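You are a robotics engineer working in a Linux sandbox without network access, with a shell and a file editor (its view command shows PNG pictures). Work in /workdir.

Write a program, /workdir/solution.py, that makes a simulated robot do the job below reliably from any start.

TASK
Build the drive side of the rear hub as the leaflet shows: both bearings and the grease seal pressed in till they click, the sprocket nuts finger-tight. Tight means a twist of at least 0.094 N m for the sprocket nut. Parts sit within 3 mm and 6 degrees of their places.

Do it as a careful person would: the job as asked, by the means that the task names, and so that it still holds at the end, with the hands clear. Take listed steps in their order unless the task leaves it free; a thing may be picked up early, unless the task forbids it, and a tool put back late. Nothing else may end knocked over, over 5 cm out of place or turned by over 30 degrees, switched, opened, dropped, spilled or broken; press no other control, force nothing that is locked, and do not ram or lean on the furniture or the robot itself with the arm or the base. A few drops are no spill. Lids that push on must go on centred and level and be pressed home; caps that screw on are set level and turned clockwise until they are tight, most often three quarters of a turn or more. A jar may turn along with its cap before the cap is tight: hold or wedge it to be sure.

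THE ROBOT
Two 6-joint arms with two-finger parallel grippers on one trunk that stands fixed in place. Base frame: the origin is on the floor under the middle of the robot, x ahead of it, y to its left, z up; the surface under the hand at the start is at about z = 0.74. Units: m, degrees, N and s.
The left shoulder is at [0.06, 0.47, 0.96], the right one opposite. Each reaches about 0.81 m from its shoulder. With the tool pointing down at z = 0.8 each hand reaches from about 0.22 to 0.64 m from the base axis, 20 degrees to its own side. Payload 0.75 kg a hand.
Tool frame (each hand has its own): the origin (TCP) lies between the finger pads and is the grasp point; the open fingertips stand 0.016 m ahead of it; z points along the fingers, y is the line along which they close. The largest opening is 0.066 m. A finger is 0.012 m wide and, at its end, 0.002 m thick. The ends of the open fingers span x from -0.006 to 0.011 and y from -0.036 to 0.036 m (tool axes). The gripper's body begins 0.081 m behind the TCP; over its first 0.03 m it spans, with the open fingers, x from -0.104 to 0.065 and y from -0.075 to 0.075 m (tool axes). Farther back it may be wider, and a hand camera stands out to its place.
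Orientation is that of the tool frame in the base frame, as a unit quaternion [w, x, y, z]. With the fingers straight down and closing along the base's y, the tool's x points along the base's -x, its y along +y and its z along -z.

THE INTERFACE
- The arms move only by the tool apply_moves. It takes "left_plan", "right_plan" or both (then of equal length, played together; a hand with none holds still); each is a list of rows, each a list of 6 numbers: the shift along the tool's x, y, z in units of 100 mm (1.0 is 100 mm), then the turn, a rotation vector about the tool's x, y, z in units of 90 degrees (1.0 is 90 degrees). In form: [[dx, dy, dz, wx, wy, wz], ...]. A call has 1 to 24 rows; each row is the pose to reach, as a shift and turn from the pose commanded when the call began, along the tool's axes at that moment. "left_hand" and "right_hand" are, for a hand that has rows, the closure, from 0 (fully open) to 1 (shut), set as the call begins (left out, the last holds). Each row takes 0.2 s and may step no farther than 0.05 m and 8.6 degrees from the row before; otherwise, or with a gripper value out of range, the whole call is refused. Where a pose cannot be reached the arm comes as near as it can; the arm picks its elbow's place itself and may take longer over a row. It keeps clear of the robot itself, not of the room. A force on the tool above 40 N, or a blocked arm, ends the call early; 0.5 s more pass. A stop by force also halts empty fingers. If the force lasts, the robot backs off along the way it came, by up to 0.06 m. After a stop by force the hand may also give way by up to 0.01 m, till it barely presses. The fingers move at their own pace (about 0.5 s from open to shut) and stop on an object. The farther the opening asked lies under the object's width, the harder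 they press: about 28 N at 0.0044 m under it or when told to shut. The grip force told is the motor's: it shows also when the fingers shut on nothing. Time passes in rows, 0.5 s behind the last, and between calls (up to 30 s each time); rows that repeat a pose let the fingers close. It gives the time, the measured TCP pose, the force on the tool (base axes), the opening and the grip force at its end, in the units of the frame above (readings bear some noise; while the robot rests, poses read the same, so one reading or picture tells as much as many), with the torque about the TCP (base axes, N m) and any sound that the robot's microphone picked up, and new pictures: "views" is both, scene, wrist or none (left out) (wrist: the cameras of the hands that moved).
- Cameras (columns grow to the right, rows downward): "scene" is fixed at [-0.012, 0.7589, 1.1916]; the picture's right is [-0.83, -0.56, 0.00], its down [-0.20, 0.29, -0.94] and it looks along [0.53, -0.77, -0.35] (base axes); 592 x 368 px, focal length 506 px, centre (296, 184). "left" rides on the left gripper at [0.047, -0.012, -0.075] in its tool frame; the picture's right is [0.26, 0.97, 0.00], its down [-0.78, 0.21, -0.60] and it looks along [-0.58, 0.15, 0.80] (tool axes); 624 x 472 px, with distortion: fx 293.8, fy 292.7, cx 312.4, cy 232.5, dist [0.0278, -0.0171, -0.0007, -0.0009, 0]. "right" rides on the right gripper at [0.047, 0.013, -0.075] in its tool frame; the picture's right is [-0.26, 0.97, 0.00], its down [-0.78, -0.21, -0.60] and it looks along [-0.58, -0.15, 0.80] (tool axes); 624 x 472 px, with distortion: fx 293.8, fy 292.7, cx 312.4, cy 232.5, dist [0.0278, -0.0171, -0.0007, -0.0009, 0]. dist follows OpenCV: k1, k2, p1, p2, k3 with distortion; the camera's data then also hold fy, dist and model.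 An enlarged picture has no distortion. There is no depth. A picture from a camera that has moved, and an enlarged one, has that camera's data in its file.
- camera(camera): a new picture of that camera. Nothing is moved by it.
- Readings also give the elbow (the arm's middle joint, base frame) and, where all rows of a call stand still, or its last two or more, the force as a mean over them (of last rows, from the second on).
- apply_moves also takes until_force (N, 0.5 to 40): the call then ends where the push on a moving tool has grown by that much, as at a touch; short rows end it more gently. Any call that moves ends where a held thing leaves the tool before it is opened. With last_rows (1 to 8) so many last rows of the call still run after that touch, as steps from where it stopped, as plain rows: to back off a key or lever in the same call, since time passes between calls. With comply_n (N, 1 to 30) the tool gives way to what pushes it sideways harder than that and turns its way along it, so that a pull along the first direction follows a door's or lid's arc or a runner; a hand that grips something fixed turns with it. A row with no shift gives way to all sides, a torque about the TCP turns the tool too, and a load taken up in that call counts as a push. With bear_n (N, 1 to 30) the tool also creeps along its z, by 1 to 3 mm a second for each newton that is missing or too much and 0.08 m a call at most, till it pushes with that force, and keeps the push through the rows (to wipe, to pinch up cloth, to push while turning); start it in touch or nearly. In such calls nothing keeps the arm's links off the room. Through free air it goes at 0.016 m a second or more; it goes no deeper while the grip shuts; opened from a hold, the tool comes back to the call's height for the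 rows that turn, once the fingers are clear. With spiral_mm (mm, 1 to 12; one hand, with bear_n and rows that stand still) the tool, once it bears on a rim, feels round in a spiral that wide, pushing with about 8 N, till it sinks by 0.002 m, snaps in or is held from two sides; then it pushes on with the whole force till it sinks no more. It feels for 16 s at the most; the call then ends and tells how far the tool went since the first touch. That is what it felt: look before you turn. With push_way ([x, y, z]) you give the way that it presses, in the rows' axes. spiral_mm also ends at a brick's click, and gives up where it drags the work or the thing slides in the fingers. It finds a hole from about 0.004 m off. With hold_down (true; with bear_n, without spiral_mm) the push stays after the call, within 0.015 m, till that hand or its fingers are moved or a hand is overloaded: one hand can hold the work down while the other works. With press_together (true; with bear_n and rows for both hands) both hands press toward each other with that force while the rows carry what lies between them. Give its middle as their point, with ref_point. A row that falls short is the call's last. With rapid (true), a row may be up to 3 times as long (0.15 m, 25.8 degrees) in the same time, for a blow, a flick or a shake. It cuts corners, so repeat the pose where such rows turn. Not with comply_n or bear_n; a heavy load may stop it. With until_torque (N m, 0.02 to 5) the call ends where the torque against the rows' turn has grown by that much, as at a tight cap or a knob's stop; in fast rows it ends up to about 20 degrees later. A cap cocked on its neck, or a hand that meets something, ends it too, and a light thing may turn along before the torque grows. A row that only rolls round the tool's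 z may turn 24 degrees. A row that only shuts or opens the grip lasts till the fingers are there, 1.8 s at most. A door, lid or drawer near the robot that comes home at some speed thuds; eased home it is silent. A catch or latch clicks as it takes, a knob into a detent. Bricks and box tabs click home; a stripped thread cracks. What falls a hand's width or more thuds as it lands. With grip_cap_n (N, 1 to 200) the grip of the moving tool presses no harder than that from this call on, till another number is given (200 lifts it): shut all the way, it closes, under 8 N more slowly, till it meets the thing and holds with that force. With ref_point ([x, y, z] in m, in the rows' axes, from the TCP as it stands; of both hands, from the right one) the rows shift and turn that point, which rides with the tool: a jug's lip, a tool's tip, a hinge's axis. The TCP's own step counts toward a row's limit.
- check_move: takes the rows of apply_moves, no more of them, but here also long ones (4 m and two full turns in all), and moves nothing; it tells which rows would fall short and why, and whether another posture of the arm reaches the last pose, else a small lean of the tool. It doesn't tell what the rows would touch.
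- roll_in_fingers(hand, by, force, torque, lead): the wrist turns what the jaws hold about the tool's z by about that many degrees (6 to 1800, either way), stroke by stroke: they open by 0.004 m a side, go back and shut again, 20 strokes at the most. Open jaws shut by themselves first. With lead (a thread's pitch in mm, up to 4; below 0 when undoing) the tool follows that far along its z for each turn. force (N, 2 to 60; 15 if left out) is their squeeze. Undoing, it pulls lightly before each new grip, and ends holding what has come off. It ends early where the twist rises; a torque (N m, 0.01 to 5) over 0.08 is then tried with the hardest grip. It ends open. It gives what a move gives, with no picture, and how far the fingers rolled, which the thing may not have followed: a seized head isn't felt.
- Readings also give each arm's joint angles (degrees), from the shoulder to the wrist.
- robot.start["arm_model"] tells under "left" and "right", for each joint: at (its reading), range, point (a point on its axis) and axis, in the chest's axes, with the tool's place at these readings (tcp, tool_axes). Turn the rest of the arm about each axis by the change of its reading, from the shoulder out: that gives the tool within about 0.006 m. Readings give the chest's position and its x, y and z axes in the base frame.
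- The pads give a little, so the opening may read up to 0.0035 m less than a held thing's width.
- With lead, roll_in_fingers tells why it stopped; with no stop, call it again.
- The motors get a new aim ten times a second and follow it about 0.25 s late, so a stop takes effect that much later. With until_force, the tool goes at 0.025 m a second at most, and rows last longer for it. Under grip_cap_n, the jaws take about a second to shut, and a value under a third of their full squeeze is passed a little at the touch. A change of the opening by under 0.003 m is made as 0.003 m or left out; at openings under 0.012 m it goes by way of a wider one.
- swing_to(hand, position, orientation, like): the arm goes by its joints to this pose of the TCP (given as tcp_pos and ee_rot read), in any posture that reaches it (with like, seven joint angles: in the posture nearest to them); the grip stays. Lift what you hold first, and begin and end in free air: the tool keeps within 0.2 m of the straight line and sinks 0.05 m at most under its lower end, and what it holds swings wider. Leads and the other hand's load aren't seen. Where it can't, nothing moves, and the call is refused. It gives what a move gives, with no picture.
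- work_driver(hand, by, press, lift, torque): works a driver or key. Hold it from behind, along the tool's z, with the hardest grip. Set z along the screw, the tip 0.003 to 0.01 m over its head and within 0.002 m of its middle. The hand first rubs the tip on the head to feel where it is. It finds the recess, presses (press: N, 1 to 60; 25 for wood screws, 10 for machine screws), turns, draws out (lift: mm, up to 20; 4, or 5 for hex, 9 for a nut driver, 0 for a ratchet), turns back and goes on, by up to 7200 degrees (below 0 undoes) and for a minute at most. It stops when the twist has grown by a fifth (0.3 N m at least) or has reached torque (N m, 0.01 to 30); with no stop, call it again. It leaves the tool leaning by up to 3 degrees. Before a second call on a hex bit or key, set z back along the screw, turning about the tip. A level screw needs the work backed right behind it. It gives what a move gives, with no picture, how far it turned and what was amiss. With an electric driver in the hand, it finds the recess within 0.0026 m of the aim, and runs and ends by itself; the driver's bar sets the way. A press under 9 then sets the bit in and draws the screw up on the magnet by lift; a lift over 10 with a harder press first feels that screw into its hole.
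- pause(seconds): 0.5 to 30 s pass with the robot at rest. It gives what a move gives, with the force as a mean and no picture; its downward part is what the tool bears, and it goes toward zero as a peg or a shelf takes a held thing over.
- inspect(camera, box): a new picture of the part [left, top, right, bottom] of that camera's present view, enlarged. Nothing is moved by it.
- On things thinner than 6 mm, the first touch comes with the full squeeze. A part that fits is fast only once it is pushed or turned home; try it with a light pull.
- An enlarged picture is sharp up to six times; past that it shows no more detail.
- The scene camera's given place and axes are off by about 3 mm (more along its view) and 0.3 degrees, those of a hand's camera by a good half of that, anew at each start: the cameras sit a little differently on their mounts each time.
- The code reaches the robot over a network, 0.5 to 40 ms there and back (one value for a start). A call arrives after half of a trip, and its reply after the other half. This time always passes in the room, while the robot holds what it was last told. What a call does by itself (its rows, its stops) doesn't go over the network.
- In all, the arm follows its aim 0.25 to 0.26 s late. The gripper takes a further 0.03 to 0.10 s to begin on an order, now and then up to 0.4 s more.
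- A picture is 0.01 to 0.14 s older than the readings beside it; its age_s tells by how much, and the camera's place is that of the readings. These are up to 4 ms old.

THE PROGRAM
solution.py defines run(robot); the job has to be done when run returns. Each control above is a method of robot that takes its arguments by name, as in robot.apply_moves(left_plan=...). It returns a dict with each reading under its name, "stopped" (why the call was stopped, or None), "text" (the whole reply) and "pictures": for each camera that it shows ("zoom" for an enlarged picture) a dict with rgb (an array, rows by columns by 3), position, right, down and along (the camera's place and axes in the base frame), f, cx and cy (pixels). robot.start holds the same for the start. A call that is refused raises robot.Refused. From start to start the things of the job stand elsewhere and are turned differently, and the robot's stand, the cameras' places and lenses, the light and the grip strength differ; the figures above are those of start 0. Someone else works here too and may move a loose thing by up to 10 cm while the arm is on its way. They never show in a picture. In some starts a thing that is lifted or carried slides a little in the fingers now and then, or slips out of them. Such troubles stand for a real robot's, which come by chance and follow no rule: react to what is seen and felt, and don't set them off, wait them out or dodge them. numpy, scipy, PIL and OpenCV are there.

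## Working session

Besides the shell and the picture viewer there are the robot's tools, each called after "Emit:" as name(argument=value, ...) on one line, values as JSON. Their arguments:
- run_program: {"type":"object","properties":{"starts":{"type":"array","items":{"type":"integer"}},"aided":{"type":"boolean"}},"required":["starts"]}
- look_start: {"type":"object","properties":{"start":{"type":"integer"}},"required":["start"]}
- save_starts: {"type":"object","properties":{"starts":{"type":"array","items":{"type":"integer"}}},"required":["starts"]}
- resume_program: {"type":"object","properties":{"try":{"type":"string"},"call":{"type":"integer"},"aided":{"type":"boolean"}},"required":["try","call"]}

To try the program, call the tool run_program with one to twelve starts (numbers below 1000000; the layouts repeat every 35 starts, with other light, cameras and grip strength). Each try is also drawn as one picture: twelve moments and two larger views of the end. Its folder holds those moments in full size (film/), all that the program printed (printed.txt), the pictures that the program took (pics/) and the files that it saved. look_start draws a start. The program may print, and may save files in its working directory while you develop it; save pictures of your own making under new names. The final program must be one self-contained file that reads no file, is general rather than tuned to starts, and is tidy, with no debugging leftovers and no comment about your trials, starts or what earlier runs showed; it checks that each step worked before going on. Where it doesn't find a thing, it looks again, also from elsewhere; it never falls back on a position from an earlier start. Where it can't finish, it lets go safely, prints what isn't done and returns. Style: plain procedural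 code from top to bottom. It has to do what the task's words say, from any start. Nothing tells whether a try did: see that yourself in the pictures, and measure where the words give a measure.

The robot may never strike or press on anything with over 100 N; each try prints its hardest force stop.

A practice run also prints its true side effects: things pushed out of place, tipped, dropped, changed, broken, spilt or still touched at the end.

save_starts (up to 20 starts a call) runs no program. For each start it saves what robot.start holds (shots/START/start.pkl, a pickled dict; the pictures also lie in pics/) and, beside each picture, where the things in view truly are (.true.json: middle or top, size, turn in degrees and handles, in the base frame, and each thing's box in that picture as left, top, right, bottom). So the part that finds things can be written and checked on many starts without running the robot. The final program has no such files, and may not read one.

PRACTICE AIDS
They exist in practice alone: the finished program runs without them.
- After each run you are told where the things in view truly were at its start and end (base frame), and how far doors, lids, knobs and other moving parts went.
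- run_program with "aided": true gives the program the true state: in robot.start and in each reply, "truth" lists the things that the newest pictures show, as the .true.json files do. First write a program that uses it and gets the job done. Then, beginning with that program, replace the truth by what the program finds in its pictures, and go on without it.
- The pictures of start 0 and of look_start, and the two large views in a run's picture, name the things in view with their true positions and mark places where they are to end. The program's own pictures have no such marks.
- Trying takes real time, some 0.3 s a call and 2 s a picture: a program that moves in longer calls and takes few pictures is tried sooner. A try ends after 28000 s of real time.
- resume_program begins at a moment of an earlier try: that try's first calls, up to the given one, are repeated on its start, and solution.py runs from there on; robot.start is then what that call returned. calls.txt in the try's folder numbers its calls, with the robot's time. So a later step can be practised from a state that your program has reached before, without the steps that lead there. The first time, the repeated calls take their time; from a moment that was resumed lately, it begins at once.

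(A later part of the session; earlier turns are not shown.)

View /workdir/pics/m.png

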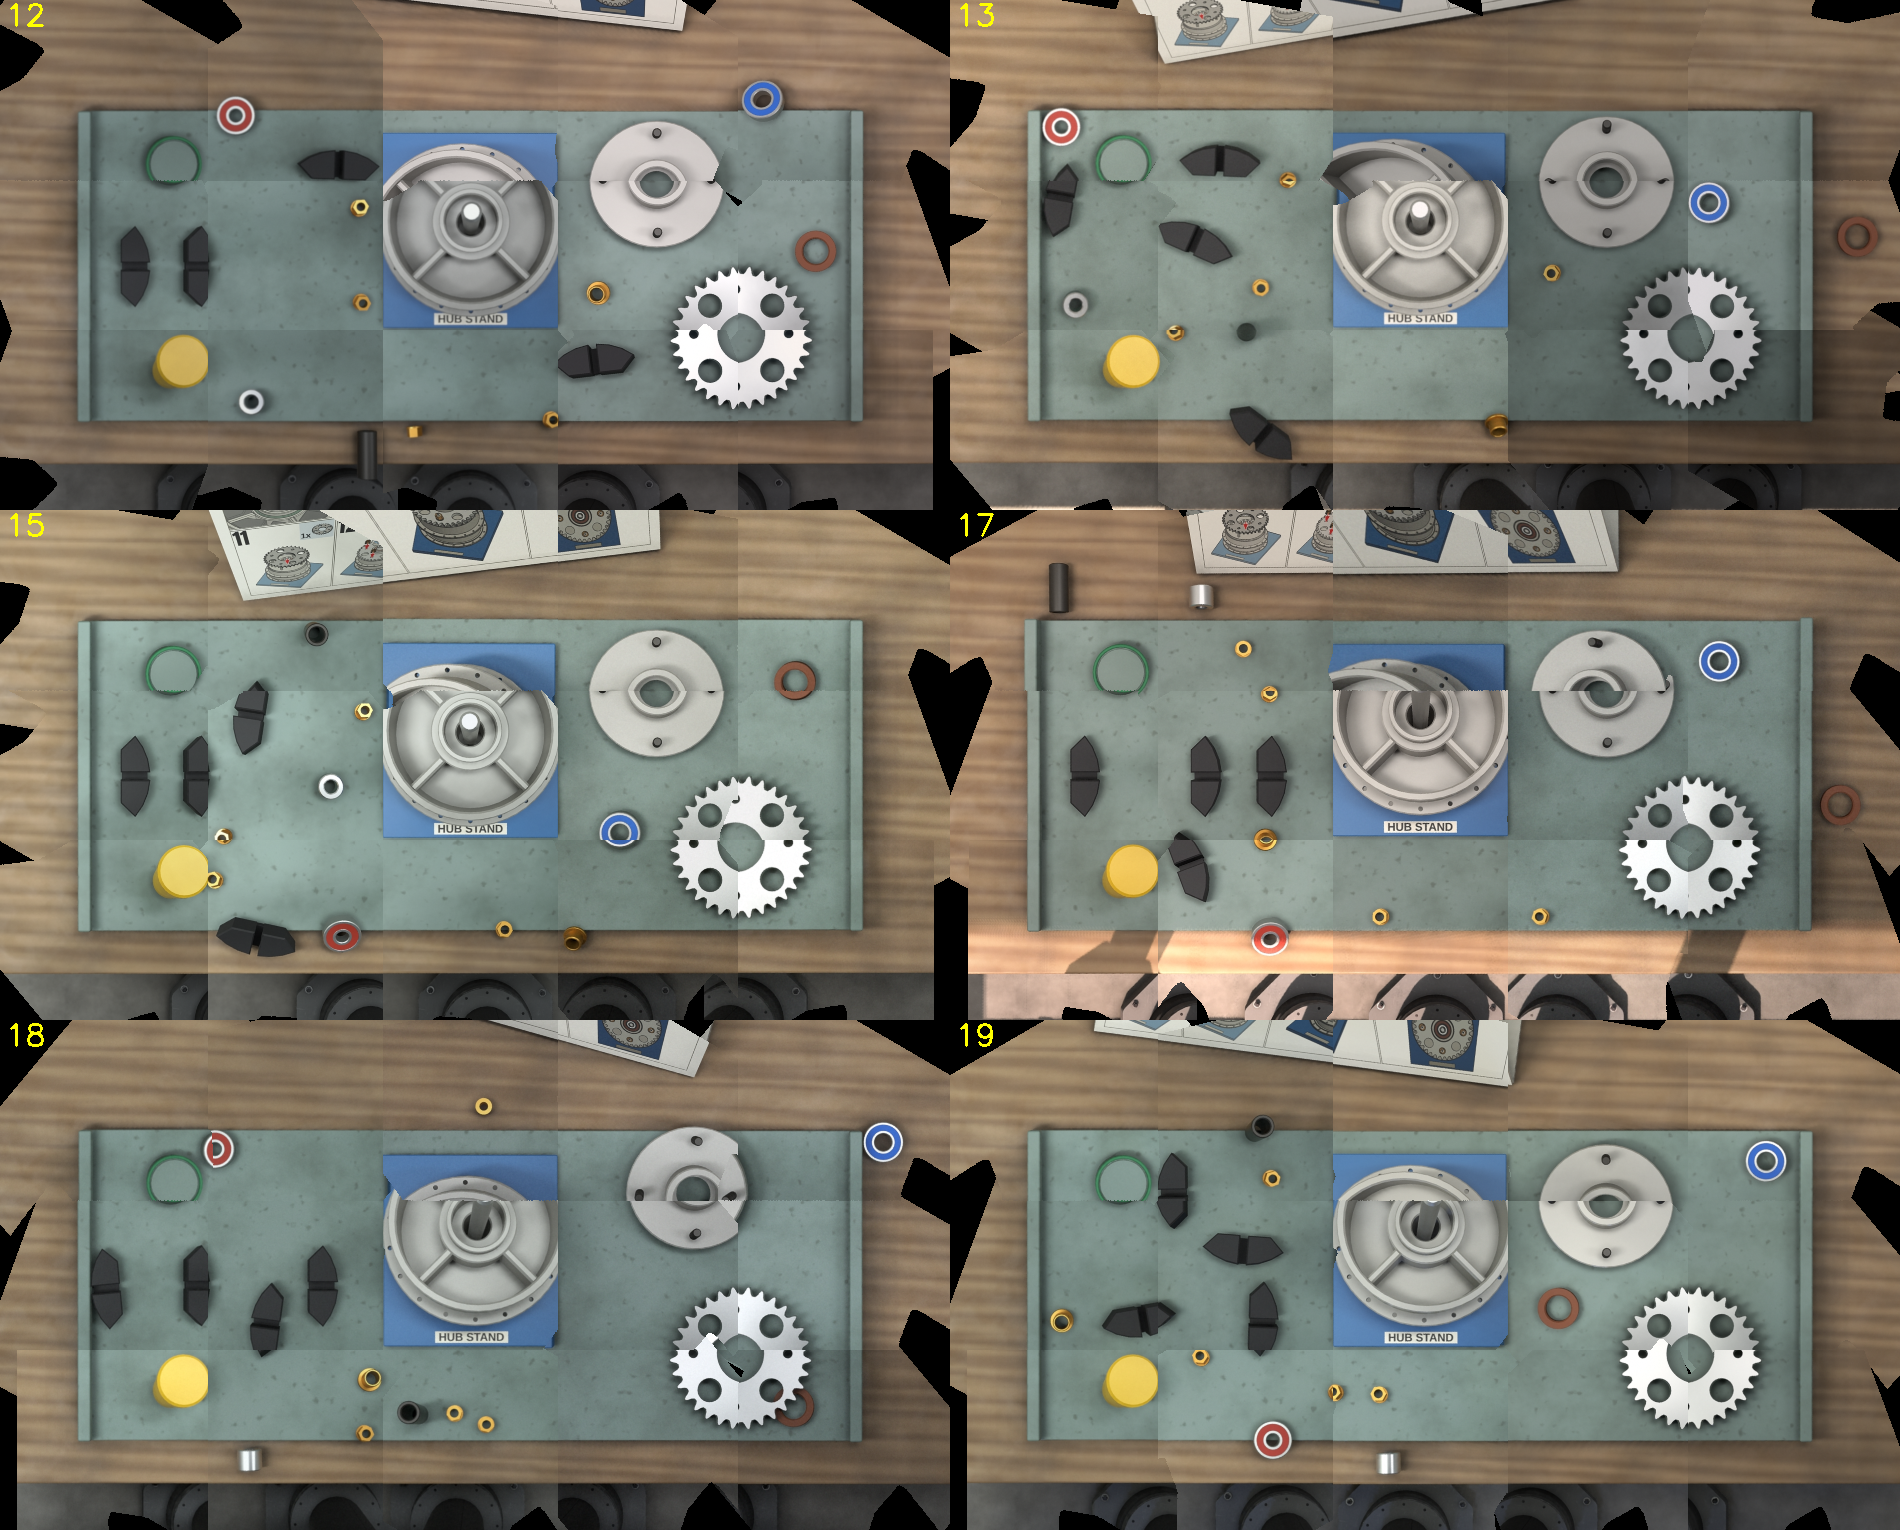

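```bash
cd /workdir; ls; ls src dev; wc -l src/*.py
```

```text
__pycache__
dev
pics
runs
shots
solution.py
src
start0
tools_view.py
dev:
__pycache__
ba.py
ba2.py
cal.pkl
cal2.pkl
cam.py
dv.py
explib.py
fit1.py
fit2.py
fit3.py
flex.pkl
flex0.py
flex1.py
flex2.py
hubD.json
hubmodel.py
kin.py
m.py
ortho.py
prof.py
rect.py
xl.py

src:
10_geometry.py
20_shapes.py
30_hand_shape.py
40_vision.py
45_parts.py
50_arm.py
60_motion.py
70_looking.py
  100 src/10_geometry.py
  183 src/20_shapes.py
   42 src/30_hand_shape.py
  177 src/40_vision.py
   60 src/45_parts.py
   79 src/50_arm.py
  190 src/60_motion.py
  162 src/70_looking.py
  993 total
```

```bash
cd /workdir; cat src/10_geometry.py src/20_shapes.py src/30_hand_shape.py
```

```text
import itertools
import math
from types import SimpleNamespace

import cv2
import numpy as np
from scipy.spatial.transform import Rotation

MM = 0.001
DEG = math.pi / 180
UP = np.array([0.0, 0.0, 1.0])
ORIGIN = np.eye(4)


# ---------------------------------------------------------------- poses (4 x 4 matrices)

def unit(v):
    v = np.asarray(v, float)
    return v / (np.linalg.norm(v, axis=-1, keepdims=True) + 1e-12)


def turn(vector):
    return cv2.Rodrigues(np.array(vector, float))[0]


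def spin(axis, angles):
    """Rotation matrices about the y (1) or z (2) axis, for any array of angles."""
    i, j = (2, 0) if axis == 1 else (0, 1)
    result = np.zeros(np.shape(angles) + (3, 3))
    result[..., axis, axis] = 1
    result[..., i, i] = result[..., j, j] = np.cos(angles)
    result[..., j, i] = np.sin(angles)
    result[..., i, j] = -result[..., j, i]
    return result


def turn_vector(rotation):
    return Rotation.from_matrix(rotation).as_rotvec()


def pose_of(position=(0, 0, 0), rotation=None):
    pose = np.eye(4)
    pose[:3, 3] = position
    if rotation is not None:
        pose[:3, :3] = rotation
    return pose


def inverse(pose):
    return pose_of(-pose[:3, :3].T @ pose[:3, 3], pose[:3, :3].T)


def carry(pose, points):
    return np.asarray(points) @ pose[:3, :3].T + pose[:3, 3]


def shifted(pose, shift):
    return pose_of(pose[:3, 3] + shift, pose[:3, :3])


def nudged(pose, step):
    """The pose shifted by step[:3] and turned about its own origin by step[3:], in outer axes."""
    return pose_of(pose[:3, 3] + step[:3], turn(step[3:]) @ pose[:3, :3])


def step_between(start, end):
    return np.r_[end[:3, 3] - start[:3, 3], turn_vector(end[:3, :3] @ start[:3, :3].T)]


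def turn_onto(a, b):
    """The smallest rotation that takes direction a to direction b."""
    axis = np.cross(a, b)
    if np.linalg.norm(axis) < 1e-9:
        axis = np.cross(a, [0.6, 0.8, 0.1])
    return turn(unit(axis) * angle_between(a, b))


def angle_between(a, b):
    return math.atan2(np.linalg.norm(np.cross(a, b)), float(np.dot(a, b)))


def wrapped(angle, period=2 * math.pi):
    return (angle + period / 2) % period - period / 2


def heading(angle):
    return np.array([math.cos(angle), math.sin(angle), 0.0])


def bearing_of(vector):
    return math.atan2(vector[1], vector[0])


def cross_matrix(v):
    return np.array([[0, -v[2], v[1]], [v[2], 0, -v[0]], [-v[1], v[0], 0]])


def lever(offset):
    """Takes a shift and turn about one point to the same motion about another that lies `offset` away."""
    return np.block([[np.eye(3), -cross_matrix(offset)], [np.zeros((3, 3)), np.eye(3)]])


# ---------------------------------------------------------------- solids, given in millimetres

def lathe(profile, x=0.0, y=0.0, paint="grey"):
    """A solid of revolution; the (radius, height) corners run counter-clockwise."""
    corners = np.array(profile, float) * MM
    ahead = np.roll(corners, -1, 0)
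    normals = unit((ahead - corners)[:, ::-1] * [1, -1])
    centre = np.array([x, y, 0.0]) * MM
    points, tangents, outward = [], [], []
    for (radius, height), normal in zip(corners, unit(normals + np.roll(normals, 1, 0))):
        if radius > 0:
            angles = np.linspace(0, 2 * math.pi, 20 if radius < 5 * MM else 48 if radius < 15 * MM else 96, endpoint=False)
            radial = np.c_[np.cos(angles), np.sin(angles), 0 * angles]
            points.append(centre + radius * radial + height * UP)
            tangents.append(np.cross(UP, radial))
            outward.append(normal[0] * radial + normal[1] * UP)
    return SimpleNamespace(round=True, corners=corners, ahead=ahead, normals=normals, centre=centre, paint=paint,
                           points=np.vstack(points), tangents=np.vstack(tangents), outward=np.vstack(outward), cord=0.0)


def cord_ring(radius, cord, paint):
    """A ring of round cord, which shows no edges but its silhouette."""
    solid = lathe(polygon(cord, 6, 30 * DEG, (radius, cord)), paint=paint)
    solid.cord, solid.radius = cord * MM, radius * MM
    return solid


def prism(outline, bottom, top, paint="grey", spacing=2.0, bevel=0.0, holes=()):
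    """An upright prism with bevelled top edges; the (x, y) corners of each loop run counter-clockwise."""
    loops = [np.array(outline, float) * MM] + [np.array(hole, float)[::-1] * MM for hole in holes]
    corners, ahead, behind = (np.vstack([np.roll(loop, k, 0) for loop in loops]) for k in (0, -1, 1))
    normals, before = (unit(side[:, ::-1] * [1, -1]) for side in (ahead - corners, corners - behind))
    bottom, top, bevel = bottom * MM, top * MM, bevel * MM
    inset = corners - bevel * (normals + before) / (1 + (normals * before).sum(1, keepdims=True))
    lines = []
    for k, (a, b, normal) in enumerate(zip(corners, ahead, normals)):
        lines.append((np.r_[a, top - bevel], np.r_[b, top - bevel], np.r_[normal, 1]))
        lines.append((np.r_[a, bottom], np.r_[b, bottom], np.r_[normal, 0.5]))
        if bevel:
            lines.append((np.r_[inset[k], top], np.r_[inset[(k + 1) % len(inset)], top], UP))
        if normal @ before[k] < 0.8 and top - bottom > 7 * MM:
            lines.append((np.r_[a, bottom], np.r_[a, top - bevel], np.r_[normal + before[k], 0]))
    points, tangents, outward = line_samples(lines, spacing * MM)
    return SimpleNamespace(round=False, corners=corners, ahead=ahead, normals=normals, bottom=bottom, top=top,
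                           bevel=bevel, paint=paint, points=points, tangents=tangents, outward=outward, cord=0.0)


def line_samples(lines, spacing):
    points, tangents, outward = [np.zeros((0, 3))], [np.zeros((0, 3))], [np.zeros((0, 3))]
    for a, b, normal in lines:
        count = max(1, round(float(np.linalg.norm(b - a)) / spacing))
        points.append(a + (np.arange(count)[:, None] + 0.5) / count * (b - a))
        tangents.append(np.tile(unit(b - a), (count, 1)))
        outward.append(np.tile(unit(normal), (count, 1)))
    return np.vstack(points), np.vstack(tangents), np.vstack(outward)


def ring_profile(inner, outer, bottom, top, inner_chamfer, outer_chamfer):
    a, b = inner_chamfer, outer_chamfer
    return [(inner + a, bottom), (outer - b, bottom), (outer, bottom + b), (outer, top - b), (outer - b, top),
            (inner + a, top), (inner, top - a), (inner, bottom + a)]


def rectangle(x0, x1, y0, y1, angle=0.0):
    return np.array([(x0, y0), (x1, y0), (x1, y1), (x0, y1)]) @ turn(UP * angle)[:2, :2].T


def polygon(radius, count, angle=0.0, middle=(0, 0)):
    return [(radius * heading(angle + k * 2 * math.pi / count))[:2] + middle for k in range(count)]


def flank_lines(solid, eye):
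    """Where the walls of a solid of revolution turn away from an eye."""
    eye = eye - solid.centre
    distance, towards = math.hypot(eye[0], eye[1]) + 1e-9, bearing_of(eye)
    lines = []
    for a, b, (n_r, n_z) in zip(solid.corners, solid.ahead, solid.normals):
        if abs(n_r) > 0.5 and a[0] > 0 and abs(b[1] - a[1]) > 2.5 * MM:
            cosine = (a[0] - n_z / n_r * (eye[2] - a[1])) / distance
            if n_r > 0 and abs(cosine) < 1:
                for side in (-1, 1):
                    radial = heading(towards + side * math.acos(cosine))
                    lines.append((solid.centre + a[0] * radial + a[1] * UP, solid.centre + b[0] * radial + b[1] * UP,
                                  n_r * radial + n_z * UP))
    return lines


def edges_of(solid, eye):
    """Points, directions and outward normals of the edges and silhouettes of a solid for an eye."""
    if solid.cord:
        radial = spin(2, np.arange(0, 360, 3) * DEG)[:, :, 0]
        core, tangents = solid.radius * radial + solid.cord * UP, np.cross(UP, radial)
        outward = unit(np.cross(tangents, eye - core))
        return [(core + side * solid.cord * outward, tangents, side * outward) for side in (-1, 1)]
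    flanks = [line_samples(flank_lines(solid, eye), 1.2 * MM)] if solid.round else []
    return [(solid.points, solid.tangents, solid.outward)] + flanks


def first_hit(solid, starts, ways):
    """For each ray start + t * way the least t > 0 at which it meets the solid's skin, or infinity."""
    a, b = solid.corners, solid.ahead
    z0, dz = starts[:, 2:], ways[:, 2:] + 1e-12
    with np.errstate(divide="ignore", invalid="ignore"):
        if solid.round:
            flat, way = starts[:, :2] - solid.centre[:2], ways[:, :2]
            pp, pw, ww = ((u * v).sum(1, keepdims=True) for u, v in ((flat, flat), (flat, way), (way, way)))
            level = np.abs(b[:, 1] - a[:, 1]) < 1e-9
            t = (a[level, 1] - z0) / dz
            radius = np.sqrt(pp + 2 * pw * t + ww * t * t)
            hits = [np.where((radius - a[level, 0]) * (radius - b[level, 0]) <= 0, t, np.inf)]
            wall = ~level & (a[:, 0] + b[:, 0] > 0)
            a, b = a[wall], b[wall]
            slope = (b[:, 0] - a[:, 0]) / (b[:, 1] - a[:, 1])
            r0, dr = a[:, 0] + slope * (z0 - a[:, 1]), slope * dz
            qa, qb, qc = ww - dr * dr, pw - r0 * dr, pp - r0 * r0
            root = np.sqrt(qb * qb - qa * qc)
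            for t in ((-qb - root) / qa, (-qb + root) / qa):
                height = z0 + t * dz
                hits.append(np.where((height - a[:, 1]) * (height - b[:, 1]) <= 0, t, np.inf))
        else:
            side, top = b - a, solid.top - solid.bevel
            dx, dy = a[:, 0] - starts[:, :1], a[:, 1] - starts[:, 1:2]
            cross = ways[:, :1] * side[:, 1] - ways[:, 1:2] * side[:, 0]
            t = (dx * side[:, 1] - dy * side[:, 0]) / cross
            along = (dx * ways[:, 1:2] - dy * ways[:, :1]) / cross
            crossing = (along >= 0) & (along < 1)
            height = z0 + t * dz
            hits = [np.where(crossing & (height >= solid.bottom) & (height <= top), t, np.inf)]
            for level in (solid.bottom, top):
                cap = (level - z0) / dz
                hits.append(np.where((crossing & (t > cap)).sum(1, keepdims=True) % 2 == 1, cap, np.inf))
        hits = np.hstack(hits)
        return np.where(hits > 0, hits, np.inf).min(1)


def polygon_distance(solid, flat):
    """Signed distance of plane points to a solid's section."""
    a, side = solid.corners, solid.ahead - solid.corners
    dx, dy = flat[:, :1] - a[:, 0], flat[:, 1:] - a[:, 1]
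    along = np.clip((dx * side[:, 0] + dy * side[:, 1]) / ((side ** 2).sum(1) + 1e-18), 0, 1)
    squares = (dx - along * side[:, 0]) ** 2 + (dy - along * side[:, 1]) ** 2
    crossings = ((dy >= 0) != (dy >= side[:, 1])) & ((dx * side[:, 1] - dy * side[:, 0]) * side[:, 1] < 0)
    skin = (a[:, 0] + solid.ahead[:, 0] > 0) | (not solid.round)
    return np.sqrt(squares[:, skin].min(1)) * (1 - 2 * (crossings.sum(1) % 2))


def distance_to(solid, points):
    if solid.round:
        return polygon_distance(solid, np.c_[np.hypot(*(points - solid.centre).T[:2]), points[:, 2]])
    aside = polygon_distance(solid, points[:, :2])
    above = np.maximum(solid.bottom - points[:, 2], points[:, 2] - solid.top)
    return np.hypot(np.maximum(aside, 0), np.maximum(above, 0)) + np.minimum(np.maximum(aside, above), 0)


def clearance(clouds, radii, bodies, enough):
    """For each cloud of balls its least distance to the bodies (solids and a pose each), up to `enough`."""
    count, size = clouds.shape[:2]
    least = np.full(count, enough)
    points, radii = clouds.reshape(-1, 3), np.tile(radii, count)
    order = np.argsort(points[:, 2] - radii)
    points, radii, owners = points[order], radii[order], order // size
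    feet, reach = points[:, 2] - radii, radii + enough
    for solids, pose in bodies:
        for solid in solids:
            hull = carry(pose, solid.points)
            low, high = hull.min(0), hull.max(0)
            near = np.arange(np.searchsorted(feet, high[2] + enough))
            for axis in (1, 0):
                near = near[np.abs(points[near, axis] - (low + high)[axis] / 2) < (high - low)[axis] / 2 + reach[near]]
            if len(near):
                np.minimum.at(least, owners[near], distance_to(solid, carry(inverse(pose), points[near])) - radii[near])
    return least


def hidden_by(solids, points, eye):
    """Which points an eye cannot see for these solids (all in the solids' frame)."""
    hidden = np.zeros(len(points), bool)
    for solid in solids:
        rest = np.flatnonzero(~hidden)
        hidden[rest] = first_hit(solid, points[rest], eye - points[rest]) < 1
    return hidden


# Cross-sections of a finger in the tool's frame: z, least x, most x, inner y, outer y (from the finger's tip).
FINGER = np.array([(16, -3.5, 8.5, 0, 2), (0, -8, 12, 1, 8.5), (-20, -14.5, 16, 3, 16.5), (-36, -20, 20, 4.5, 23),
                   (-43, -23, 26, 5.2, 25), (-52, -25, 28, 6, 26), (-72, -22, 22, 4, 25)]) * MM


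def finger_sections(gap):
    """The corners of those cross-sections, by finger, section and corner."""
    return np.array([[[(x, side * (gap / 2 + y), z) for x in (x0, x1) for y in (y0, y1)]
                      for z, x0, x1, y0, y1 in FINGER] for side in (-1, 1)])


def mask_fingers(view, tool, gap):
    view.blind = np.zeros(view.rgb.shape[:2], np.uint8) if view.blind is None else view.blind
    margin = 2 * round(view.focal[0] * 0.008) + 1
    for finger in pixels_of(view, carry(tool, finger_sections(gap))):
        for near, far in zip(finger, finger[1:]):
            hull = cv2.convexHull(np.round(np.clip(np.vstack([near, far]), -9000, 9000)).astype(np.int32))
            cv2.fillConvexPoly(view.blind, hull, 1)
            cv2.polylines(view.blind, [hull], True, 1, margin)


def hand_balls():
    """Balls (x, y, z, radius) that fill one finger, measured from its tip's inner face, and the hand's body."""
    finger = []
    for z in np.array([16, 13.5, 11, 8, 4, 0, -5, -10, -16, -22, -29, -36, -43, -52, -62, -72]) * MM:
        x0, x1, y0, y1 = (np.interp(-z, -FINGER[:, 0], column) for column in FINGER.T[1:])
        finger += [(x, y, z, max(0.0, -0.04 * z)) for x in np.linspace(x0, x1, 5) for y in (y0, y1)]
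    body = [(x, y, z, 13) for x in (-16, 16) for y in np.linspace(-67, 67, 9) for z in (-86, -102)]
    body += [(56, y, -85, 18) for y in (-13, 0, 13)]
    body += [(x, y, z, 14) for x, z in ((-58, -118), (-75, -113), (-92, -108), (-102, -121)) for y in (-14, 0, 14)]
    body += [(0, 0, z, 45) for z in (-135, -170, -205)]
    return np.array(finger), np.array(body) * MM


FINGER_BALLS, BODY_BALLS = hand_balls()


def hand_cloud(gap):
    return np.vstack([FINGER_BALLS + [0, gap / 2, 0, 0], (FINGER_BALLS + [0, gap / 2, 0, 0]) * [1, -1, 1, 1],
                      BODY_BALLS])
```

```bash
cd /workdir; cat src/40_vision.py src/45_parts.py
```

```text
# ---------------------------------------------------------------- pictures and the fitting of outlines

def view_of(picture):
    """A picture with its optics; `pose` is the camera's (x right, y down, z along) in the base frame."""
    axes = Rotation.from_matrix(np.array([picture["right"], picture["down"], picture["along"]]).T).as_matrix()
    rgb = np.asarray(picture["rgb"])
    return SimpleNamespace(rgb=rgb, tone=np.sqrt(rgb.astype(np.float32) / 255 + 0.01), fields={}, blind=None,
                           pose=pose_of(picture["position"], axes), size=np.array(rgb.shape[1::-1]),
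                           focal=np.array([picture["f"], picture.get("fy", picture["f"])], float),
                           centre=np.array([picture["cx"], picture["cy"]], float) - PIXEL_MIDDLE,
                           lens=np.array(picture.get("dist", np.zeros(5)), float))


PIXEL_MIDDLE = 0.5


def pixels_of(view, points):
    """Pixels of points in the base frame; those behind the camera land far outside of the picture."""
    local = (np.asarray(points) - view.pose[:3, 3]) @ view.pose[:3, :3]
    flat = np.clip(local[..., :2] / np.maximum(local[..., 2:], 1e-4), -50, 50)
    if view.lens.any():
        k1, k2, p1, p2 = view.lens[:4]
        x, y = flat[..., :1], flat[..., 1:]
        rr = np.minimum(x * x + y * y, 2.5)
        flat = flat * (1 + k1 * rr + k2 * rr * rr) + np.concatenate(
            [2 * p1 * x * y + p2 * (rr + 2 * x * x), p1 * (rr + 2 * y * y) + 2 * p2 * x * y], -1)
    return flat * view.focal + view.centre


def rays_of(view, pixels):
    flat = (np.asarray(pixels, float).reshape(-1, 2) - view.centre) / view.focal
    if view.lens.any():
        flat = cv2.undistortPoints(flat[:, None], np.eye(3), view.lens)[:, 0]
    return unit(np.c_[flat, np.ones(len(flat))]) @ view.pose[:3, :3].T


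def on_level(view, pixels, height):
    rays = rays_of(view, pixels)
    return view.pose[:3, 3] + rays * (height - view.pose[2, 3]) / np.minimum(rays[:, 2:], -1e-3)


def sample(image, pixels):
    pixels = np.asarray(pixels, np.float32)
    flat = pixels.reshape(-1, 2)
    padded = np.vstack([flat, np.zeros((-len(flat) % 512 + 512, 2), np.float32)]).reshape(-1, 512, 2)
    values = cv2.remap(image, padded, None, cv2.INTER_LINEAR, borderMode=cv2.BORDER_REPLICATE)
    return values.reshape((-1,) + image.shape[2:])[:len(flat)].reshape(pixels.shape[:-1] + image.shape[2:])


def in_sight(view, pixels):
    inside = np.all((pixels > 3) & (pixels < view.size - 4), -1)
    if view.blind is not None:
        at = np.clip(pixels, 0, view.size - 1).astype(int)
        inside &= view.blind[at[..., 1], at[..., 0]] == 0
    return inside


def edge_field(view, blur):
    """Per pixel the direction of the edge there as a doubled angle, of a length near 1 on clear edges."""
    if blur not in view.fields:
        smooth = cv2.GaussianBlur(view.tone, (0, 0), 0.8)
        gx, gy = (cv2.Sobel(smooth, cv2.CV_32F, *order, scale=1 / 8) for order in ((1, 0), (0, 1)))
        power = (gx * gx + gy * gy).mean(2)
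        floor = max(12 * float(np.quantile(power[::4, ::4], 0.3)), 0.006 ** 2)
        field = np.dstack([(gx * gx - gy * gy).mean(2), (2 * gx * gy).mean(2)]) / (power + floor)[..., None]
        view.fields[blur] = cv2.GaussianBlur(field, (0, 0), blur) if blur else field
    return view.fields[blur]


def outline(view, solids, pose, screens=(), most=700):
    """Points (in the body's frame) and directions of the edges of a body that a view should show."""
    eye = carry(inverse(pose), view.pose[:3, 3])
    points, tangents, outward = map(np.vstack, zip(*[edges for solid in solids for edges in edges_of(solid, eye)]))
    keep = np.flatnonzero(in_sight(view, pixels_of(view, carry(pose, points))))
    keep = keep[np.linspace(0, len(keep) - 1, min(len(keep), 3 * most)).astype(int)]
    probes = points + 0.15 * MM * outward
    keep = keep[~hidden_by(solids, probes[keep], eye)]
    for others, their_pose in screens:
        relative = inverse(their_pose) @ pose
        keep = keep[~hidden_by(others, carry(relative, probes[keep]), carry(relative, eye))]
    return points[keep], tangents[keep]


def drawn(view, points, tangents, pose):
    """Pixels of outline points and the unit normals to the outline there."""
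    pixels = pixels_of(view, carry(pose, points))
    along = unit(pixels_of(view, carry(pose, points + 0.05 * MM * tangents)) - pixels)
    return pixels, along[:, ::-1] * [1, -1]


def agreement(view, pixels, normals, blur=0):
    """Per outline point, how well the picture has an edge of that direction there (-1 to 1)."""
    doubled = np.stack([normals[..., 0] ** 2 - normals[..., 1] ** 2, 2 * normals[..., 0] * normals[..., 1]], -1)
    return (sample(edge_field(view, blur), pixels) * doubled).sum(-1) * in_sight(view, pixels)


def best_shift(view, pixels, normals, reach):
    """The shift in the picture, up to `reach` pixels, that lays an outline best on the edges."""
    every = max(1, len(pixels) // 250)
    pixels, normals = pixels[::every], normals[::every]
    stride = max(1.0, reach / 16)
    steps = np.arange(-reach, reach + 0.1, stride)
    shifts = np.stack(np.meshgrid(steps, steps), -1).reshape(-1, 2)
    scores = agreement(view, pixels + shifts[:, None], normals, 1 if stride < 2 else 2).mean(1)
    return shifts[scores.argmax()]


def edges_across(view, pixels, normals, reach):
    """Offsets along each normal of the picture's edges within `reach` pixels, and their weights."""
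    offsets = np.arange(-reach - 2, reach + 2.1, 0.5)
    line = pixels[:, None] + offsets[:, None] * normals[:, None]
    side = normals[:, None, ::-1] * [1, -1]
    tones = sum(sample(view.tone, line + k * side) for k in (-1, 0, 1)) / 3
    slope = np.linalg.norm(tones[:, 3:] - tones[:, :-3] + tones[:, 2:-1] - tones[:, 1:-2], axis=2)
    before, here, after = slope[:, :-2], slope[:, 1:-1], slope[:, 2:]
    where = offsets[2:-3] + 0.25 + 0.25 * (after - before) / np.maximum(2 * here - before - after, 1e-9)
    peak = (here > before) & (here >= after)
    where = np.where(peak, where, 0)
    clarity = agreement(view, pixels[:, None] + where[..., None] * normals[:, None], normals[:, None])
    return where, peak * np.clip(clarity, 0, 1) ** 2 * np.minimum(here / 0.12, 1) ** 0.5


def pixel_slopes(view, points, normals, origin):
    """How far outline points move along their normals per shift and turn (about origin) of the body."""
    base = pixels_of(view, points)
    slopes = np.stack([((pixels_of(view, points + 1e-5 * axis) - base) * normals).sum(1) / 1e-5
                       for axis in np.eye(3)], 1)
    return np.c_[slopes, np.cross(points - origin, slopes)]


def firmness(shift, tilt, axes=None):
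    """The information matrix of a pose known to these standard deviations (along the given axes)."""
    axes = np.eye(3) if axes is None else axes
    both = np.kron(np.eye(2), axes)
    return both @ np.diag(1 / np.r_[np.ones(3) * shift, np.ones(3) * tilt] ** 2) @ both.T


def fit(views, solids, pose, firm, screens=(), search=0, reaches=(7, 4, 3), expected=None):
    """Lay a body's outline on the edges of the views, held to the expected pose with the information `firm`.
    The result has the pose, the share of the outline that met an edge, its count and its information."""
    expected = pose if expected is None else expected
    result = SimpleNamespace(pose=pose, share=0.0, count=0, firm=np.zeros((6, 6)))
    if search:
        view = views[0]
        pixels, normals = drawn(view, *outline(view, solids, pose, screens), pose)
        if len(pixels) < 12:
            return result
        shift = best_shift(view, pixels, normals, search)
        points = carry(pose, outline(view, solids, pose, screens)[0])
        slopes = pixel_slopes(view, points, normals, pose[:3, 3])
        pose = nudged(pose, np.linalg.solve(slopes.T @ slopes + 0.05 * firm, slopes.T @ (normals @ shift)))
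    for reach in reaches:
        slopes, where, weight = [], [], []
        for view in views:
            points, tangents = outline(view, solids, pose, screens)
            if len(points):
                pixels, normals = drawn(view, points, tangents, pose)
                slopes.append(pixel_slopes(view, carry(pose, points), normals, pose[:3, 3]))
                for store, values in zip((where, weight), edges_across(view, pixels, normals, reach)):
                    store.append(values)
        if sum(map(len, slopes)) < 12:
            return result
        slopes, where, weight = np.vstack(slopes), np.vstack(where), np.vstack(weight)
        trust = min(1.0, 60 / len(slopes))
        step, pull = np.zeros(6), step_between(pose, expected)
        for width in np.geomspace(reach / 2.2, max(0.7, reach / 6), 8):
            miss = where - (slopes @ step)[:, None]
            vote = weight * np.exp(-0.5 * (miss / width) ** 2)
            vote /= vote.sum(1, keepdims=True) + 0.15
            seen = slopes.T * vote.sum(1) @ slopes * trust / width ** 2
            step = np.linalg.solve(seen + firm, slopes.T @ (vote * where).sum(1) * trust / width ** 2 + firm @ pull)
        pose = nudged(pose, step)
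        met = (weight * (np.abs(where - (slopes @ step)[:, None]) < 1.3)).max(1) > 0.1
        result = SimpleNamespace(pose=pose, share=float(met.mean()), count=len(met), firm=seen)
    return result


# ---------------------------------------------------------------- the hub, its tray and the parts

HUB = [lathe([(0, 50), (6, 50), (6, 127.5), (4.5, 129), (0, 129)]),
       lathe([(10.3, 19.5), (75, 19.5), (75, 22.5), (62.5, 22.5), (62.5, 53), (75, 53), (75, 56), (65, 56), (65, 83.3),
              (64.3, 84), (60.1, 84), (58.9, 82.8), (58.9, 61), (29, 61), (29, 79), (28, 80), (23, 80), (23, 85.4),
              (22.3, 86.1), (19.7, 86.1), (18.7, 85.1), (18.7, 74), (11.3, 74), (10.3, 73)]),
       prism(rectangle(-95, 95, -85, 85), 0, 9.7, "blue", spacing=4.1)]
HUB += [prism(rectangle(27, 61, -3.05, 3.05, (45 + 90 * k) * DEG), 61, 81, spacing=2.3, bevel=1.5) for k in range(4)]
TRAY = [prism(rectangle(-192, 122, -390, 390), -9, 0, spacing=10)]
TABLE = -9 * MM
STUDS = [50 * heading(k * 90 * DEG)[:2] for k in range(4)]
RUBBER_HALF = np.array([(-13.55, 3.6), (14, 3.6), (11.9, 15.9), (7.4, 27.1), (0, 37.9), (-13.55, 24.8)])
TEETH = [(radius * heading((k + share) * 2 * math.pi / 34))[:2] for k in range(34)
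         for share, radius in ((-0.08, 72.2), (0.08, 72.2), (0.3, 65.5), (0.5, 64.5), (0.7, 65.5))]


def bearing_solids(inner, outer, shield, paint):
    return [lathe([(inner + 0.7, 0), (shield[0], 0), (shield[1], 0), (outer - 0.8, 0), (outer, 0.8), (outer, 11.2),
                   (outer - 0.8, 12), (shield[1], 12), (shield[0], 12), (inner + 0.7, 12), (inner, 11.3), (inner, 0.7)],
                  paint=paint)]


def kind_of(solids, mass, folds=0, flips=False):
    """`folds` is the number of turns about its axis that leave a part the same, 0 for a round one."""
    points = np.vstack([solid.points for solid in solids])
    skin = points[np.unique(np.round(points / (2.5 * MM)), axis=0, return_index=True)[1]]
    return SimpleNamespace(solids=solids, mass=mass, folds=folds, flips=flips, skin=skin,
                           height=points[:, 2].max(), radius=np.hypot(*points.T[:2]).max())


KINDS = {
    "tube": kind_of([lathe(ring_profile(6.2, 9.75, 0, 46.5, 1, 0.8), paint="black")], 0.06, flips=True),
    "hub bearing": kind_of(bearing_solids(6.15, 18.5, (9, 15.65), "red"), 0.06, flips=True),
    "rubber": kind_of([prism(RUBBER_HALF, 1.1, 20, "black", 1.4, 1.15),
                       prism(RUBBER_HALF[::-1] * [1, -1], 1.1, 20, "black", 1.4, 1.15),
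                       prism(rectangle(-12.2, 12.6, -3.6, 3.6), 0, 4.6, "black")], 0.03, 1),
    "O-ring": kind_of([cord_ring(25, 1.5, "green")], 0.002, flips=True),
    "sleeve": kind_of([lathe([(6.65, 0), (11.2, 0), (11.5, 0.3), (11.5, 2.5), (8.3, 2.5), (8.3, 13.7), (7.5, 14.5),
                              (6.65, 14.5), (6.25, 14.1), (6.25, 0.4)], paint="brass")], 0.015),
    "carrier": kind_of([lathe([(16, 17.3), (62.5, 17.3), (62.5, 20.6), (61.5, 21.6), (26.9, 21.6), (26.9, 38.2),
                               (26.4, 38.7), (20.2, 38.7), (20.2, 19.7), (16, 19.7)])]
                       + [lathe([(0, 21.6), (3.8, 21.6), (3.8, 39.2), (3, 40), (0, 40)], *stud, "black") for stud in STUDS]
                       + [prism(rectangle(32, 57, -3, 3, k * 90 * DEG), 0, 17.3, spacing=4) for k in range(4)], 0.25, 4),
    "carrier bearing": kind_of(bearing_solids(8.55, 20, (11.2, 17.35), "blue"), 0.065, flips=True),
    "seal": kind_of([lathe(ring_profile(12.4, 20, 0, 7.7, 1.2, 0.4), paint="brown")], 0.008, flips=True),
    "collar": kind_of([lathe(ring_profile(6.2, 12, 0, 20, 1, 1))], 0.05, flips=True),
    "sprocket": kind_of([prism(TEETH, 0, 5.9, spacing=3.7, holes=[polygon(27.7, 40)] + [
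        polygon(4.4, 12, middle=stud) for stud in STUDS] + [
        polygon(11.3, 24, middle=49 * heading((45 + k * 90) * DEG)[:2]) for k in range(4)])], 0.3, 2),
    "nut": kind_of([lathe([(4.3, 0), (8.15, 0), (8.15, 1.2), (4.3, 1.2)], paint="brass"),
                    prism(polygon(7.5, 6), 1.2, 10, "brass", 0.9, holes=[polygon(4.3, 20)])], 0.008, 6),
    "driver": kind_of([lathe([(0, 0), (18, 0), (18, 51), (21, 51), (21, 60), (19, 62), (0, 62)], paint="yellow")], 0.08),
}


def obstacles(*ignored):
    return [(HUB + TRAY, ORIGIN)] + [(KINDS[thing.kind].solids, thing.pose) for thing in cell.things
                                     if not any(thing is other for other in ignored)]
```

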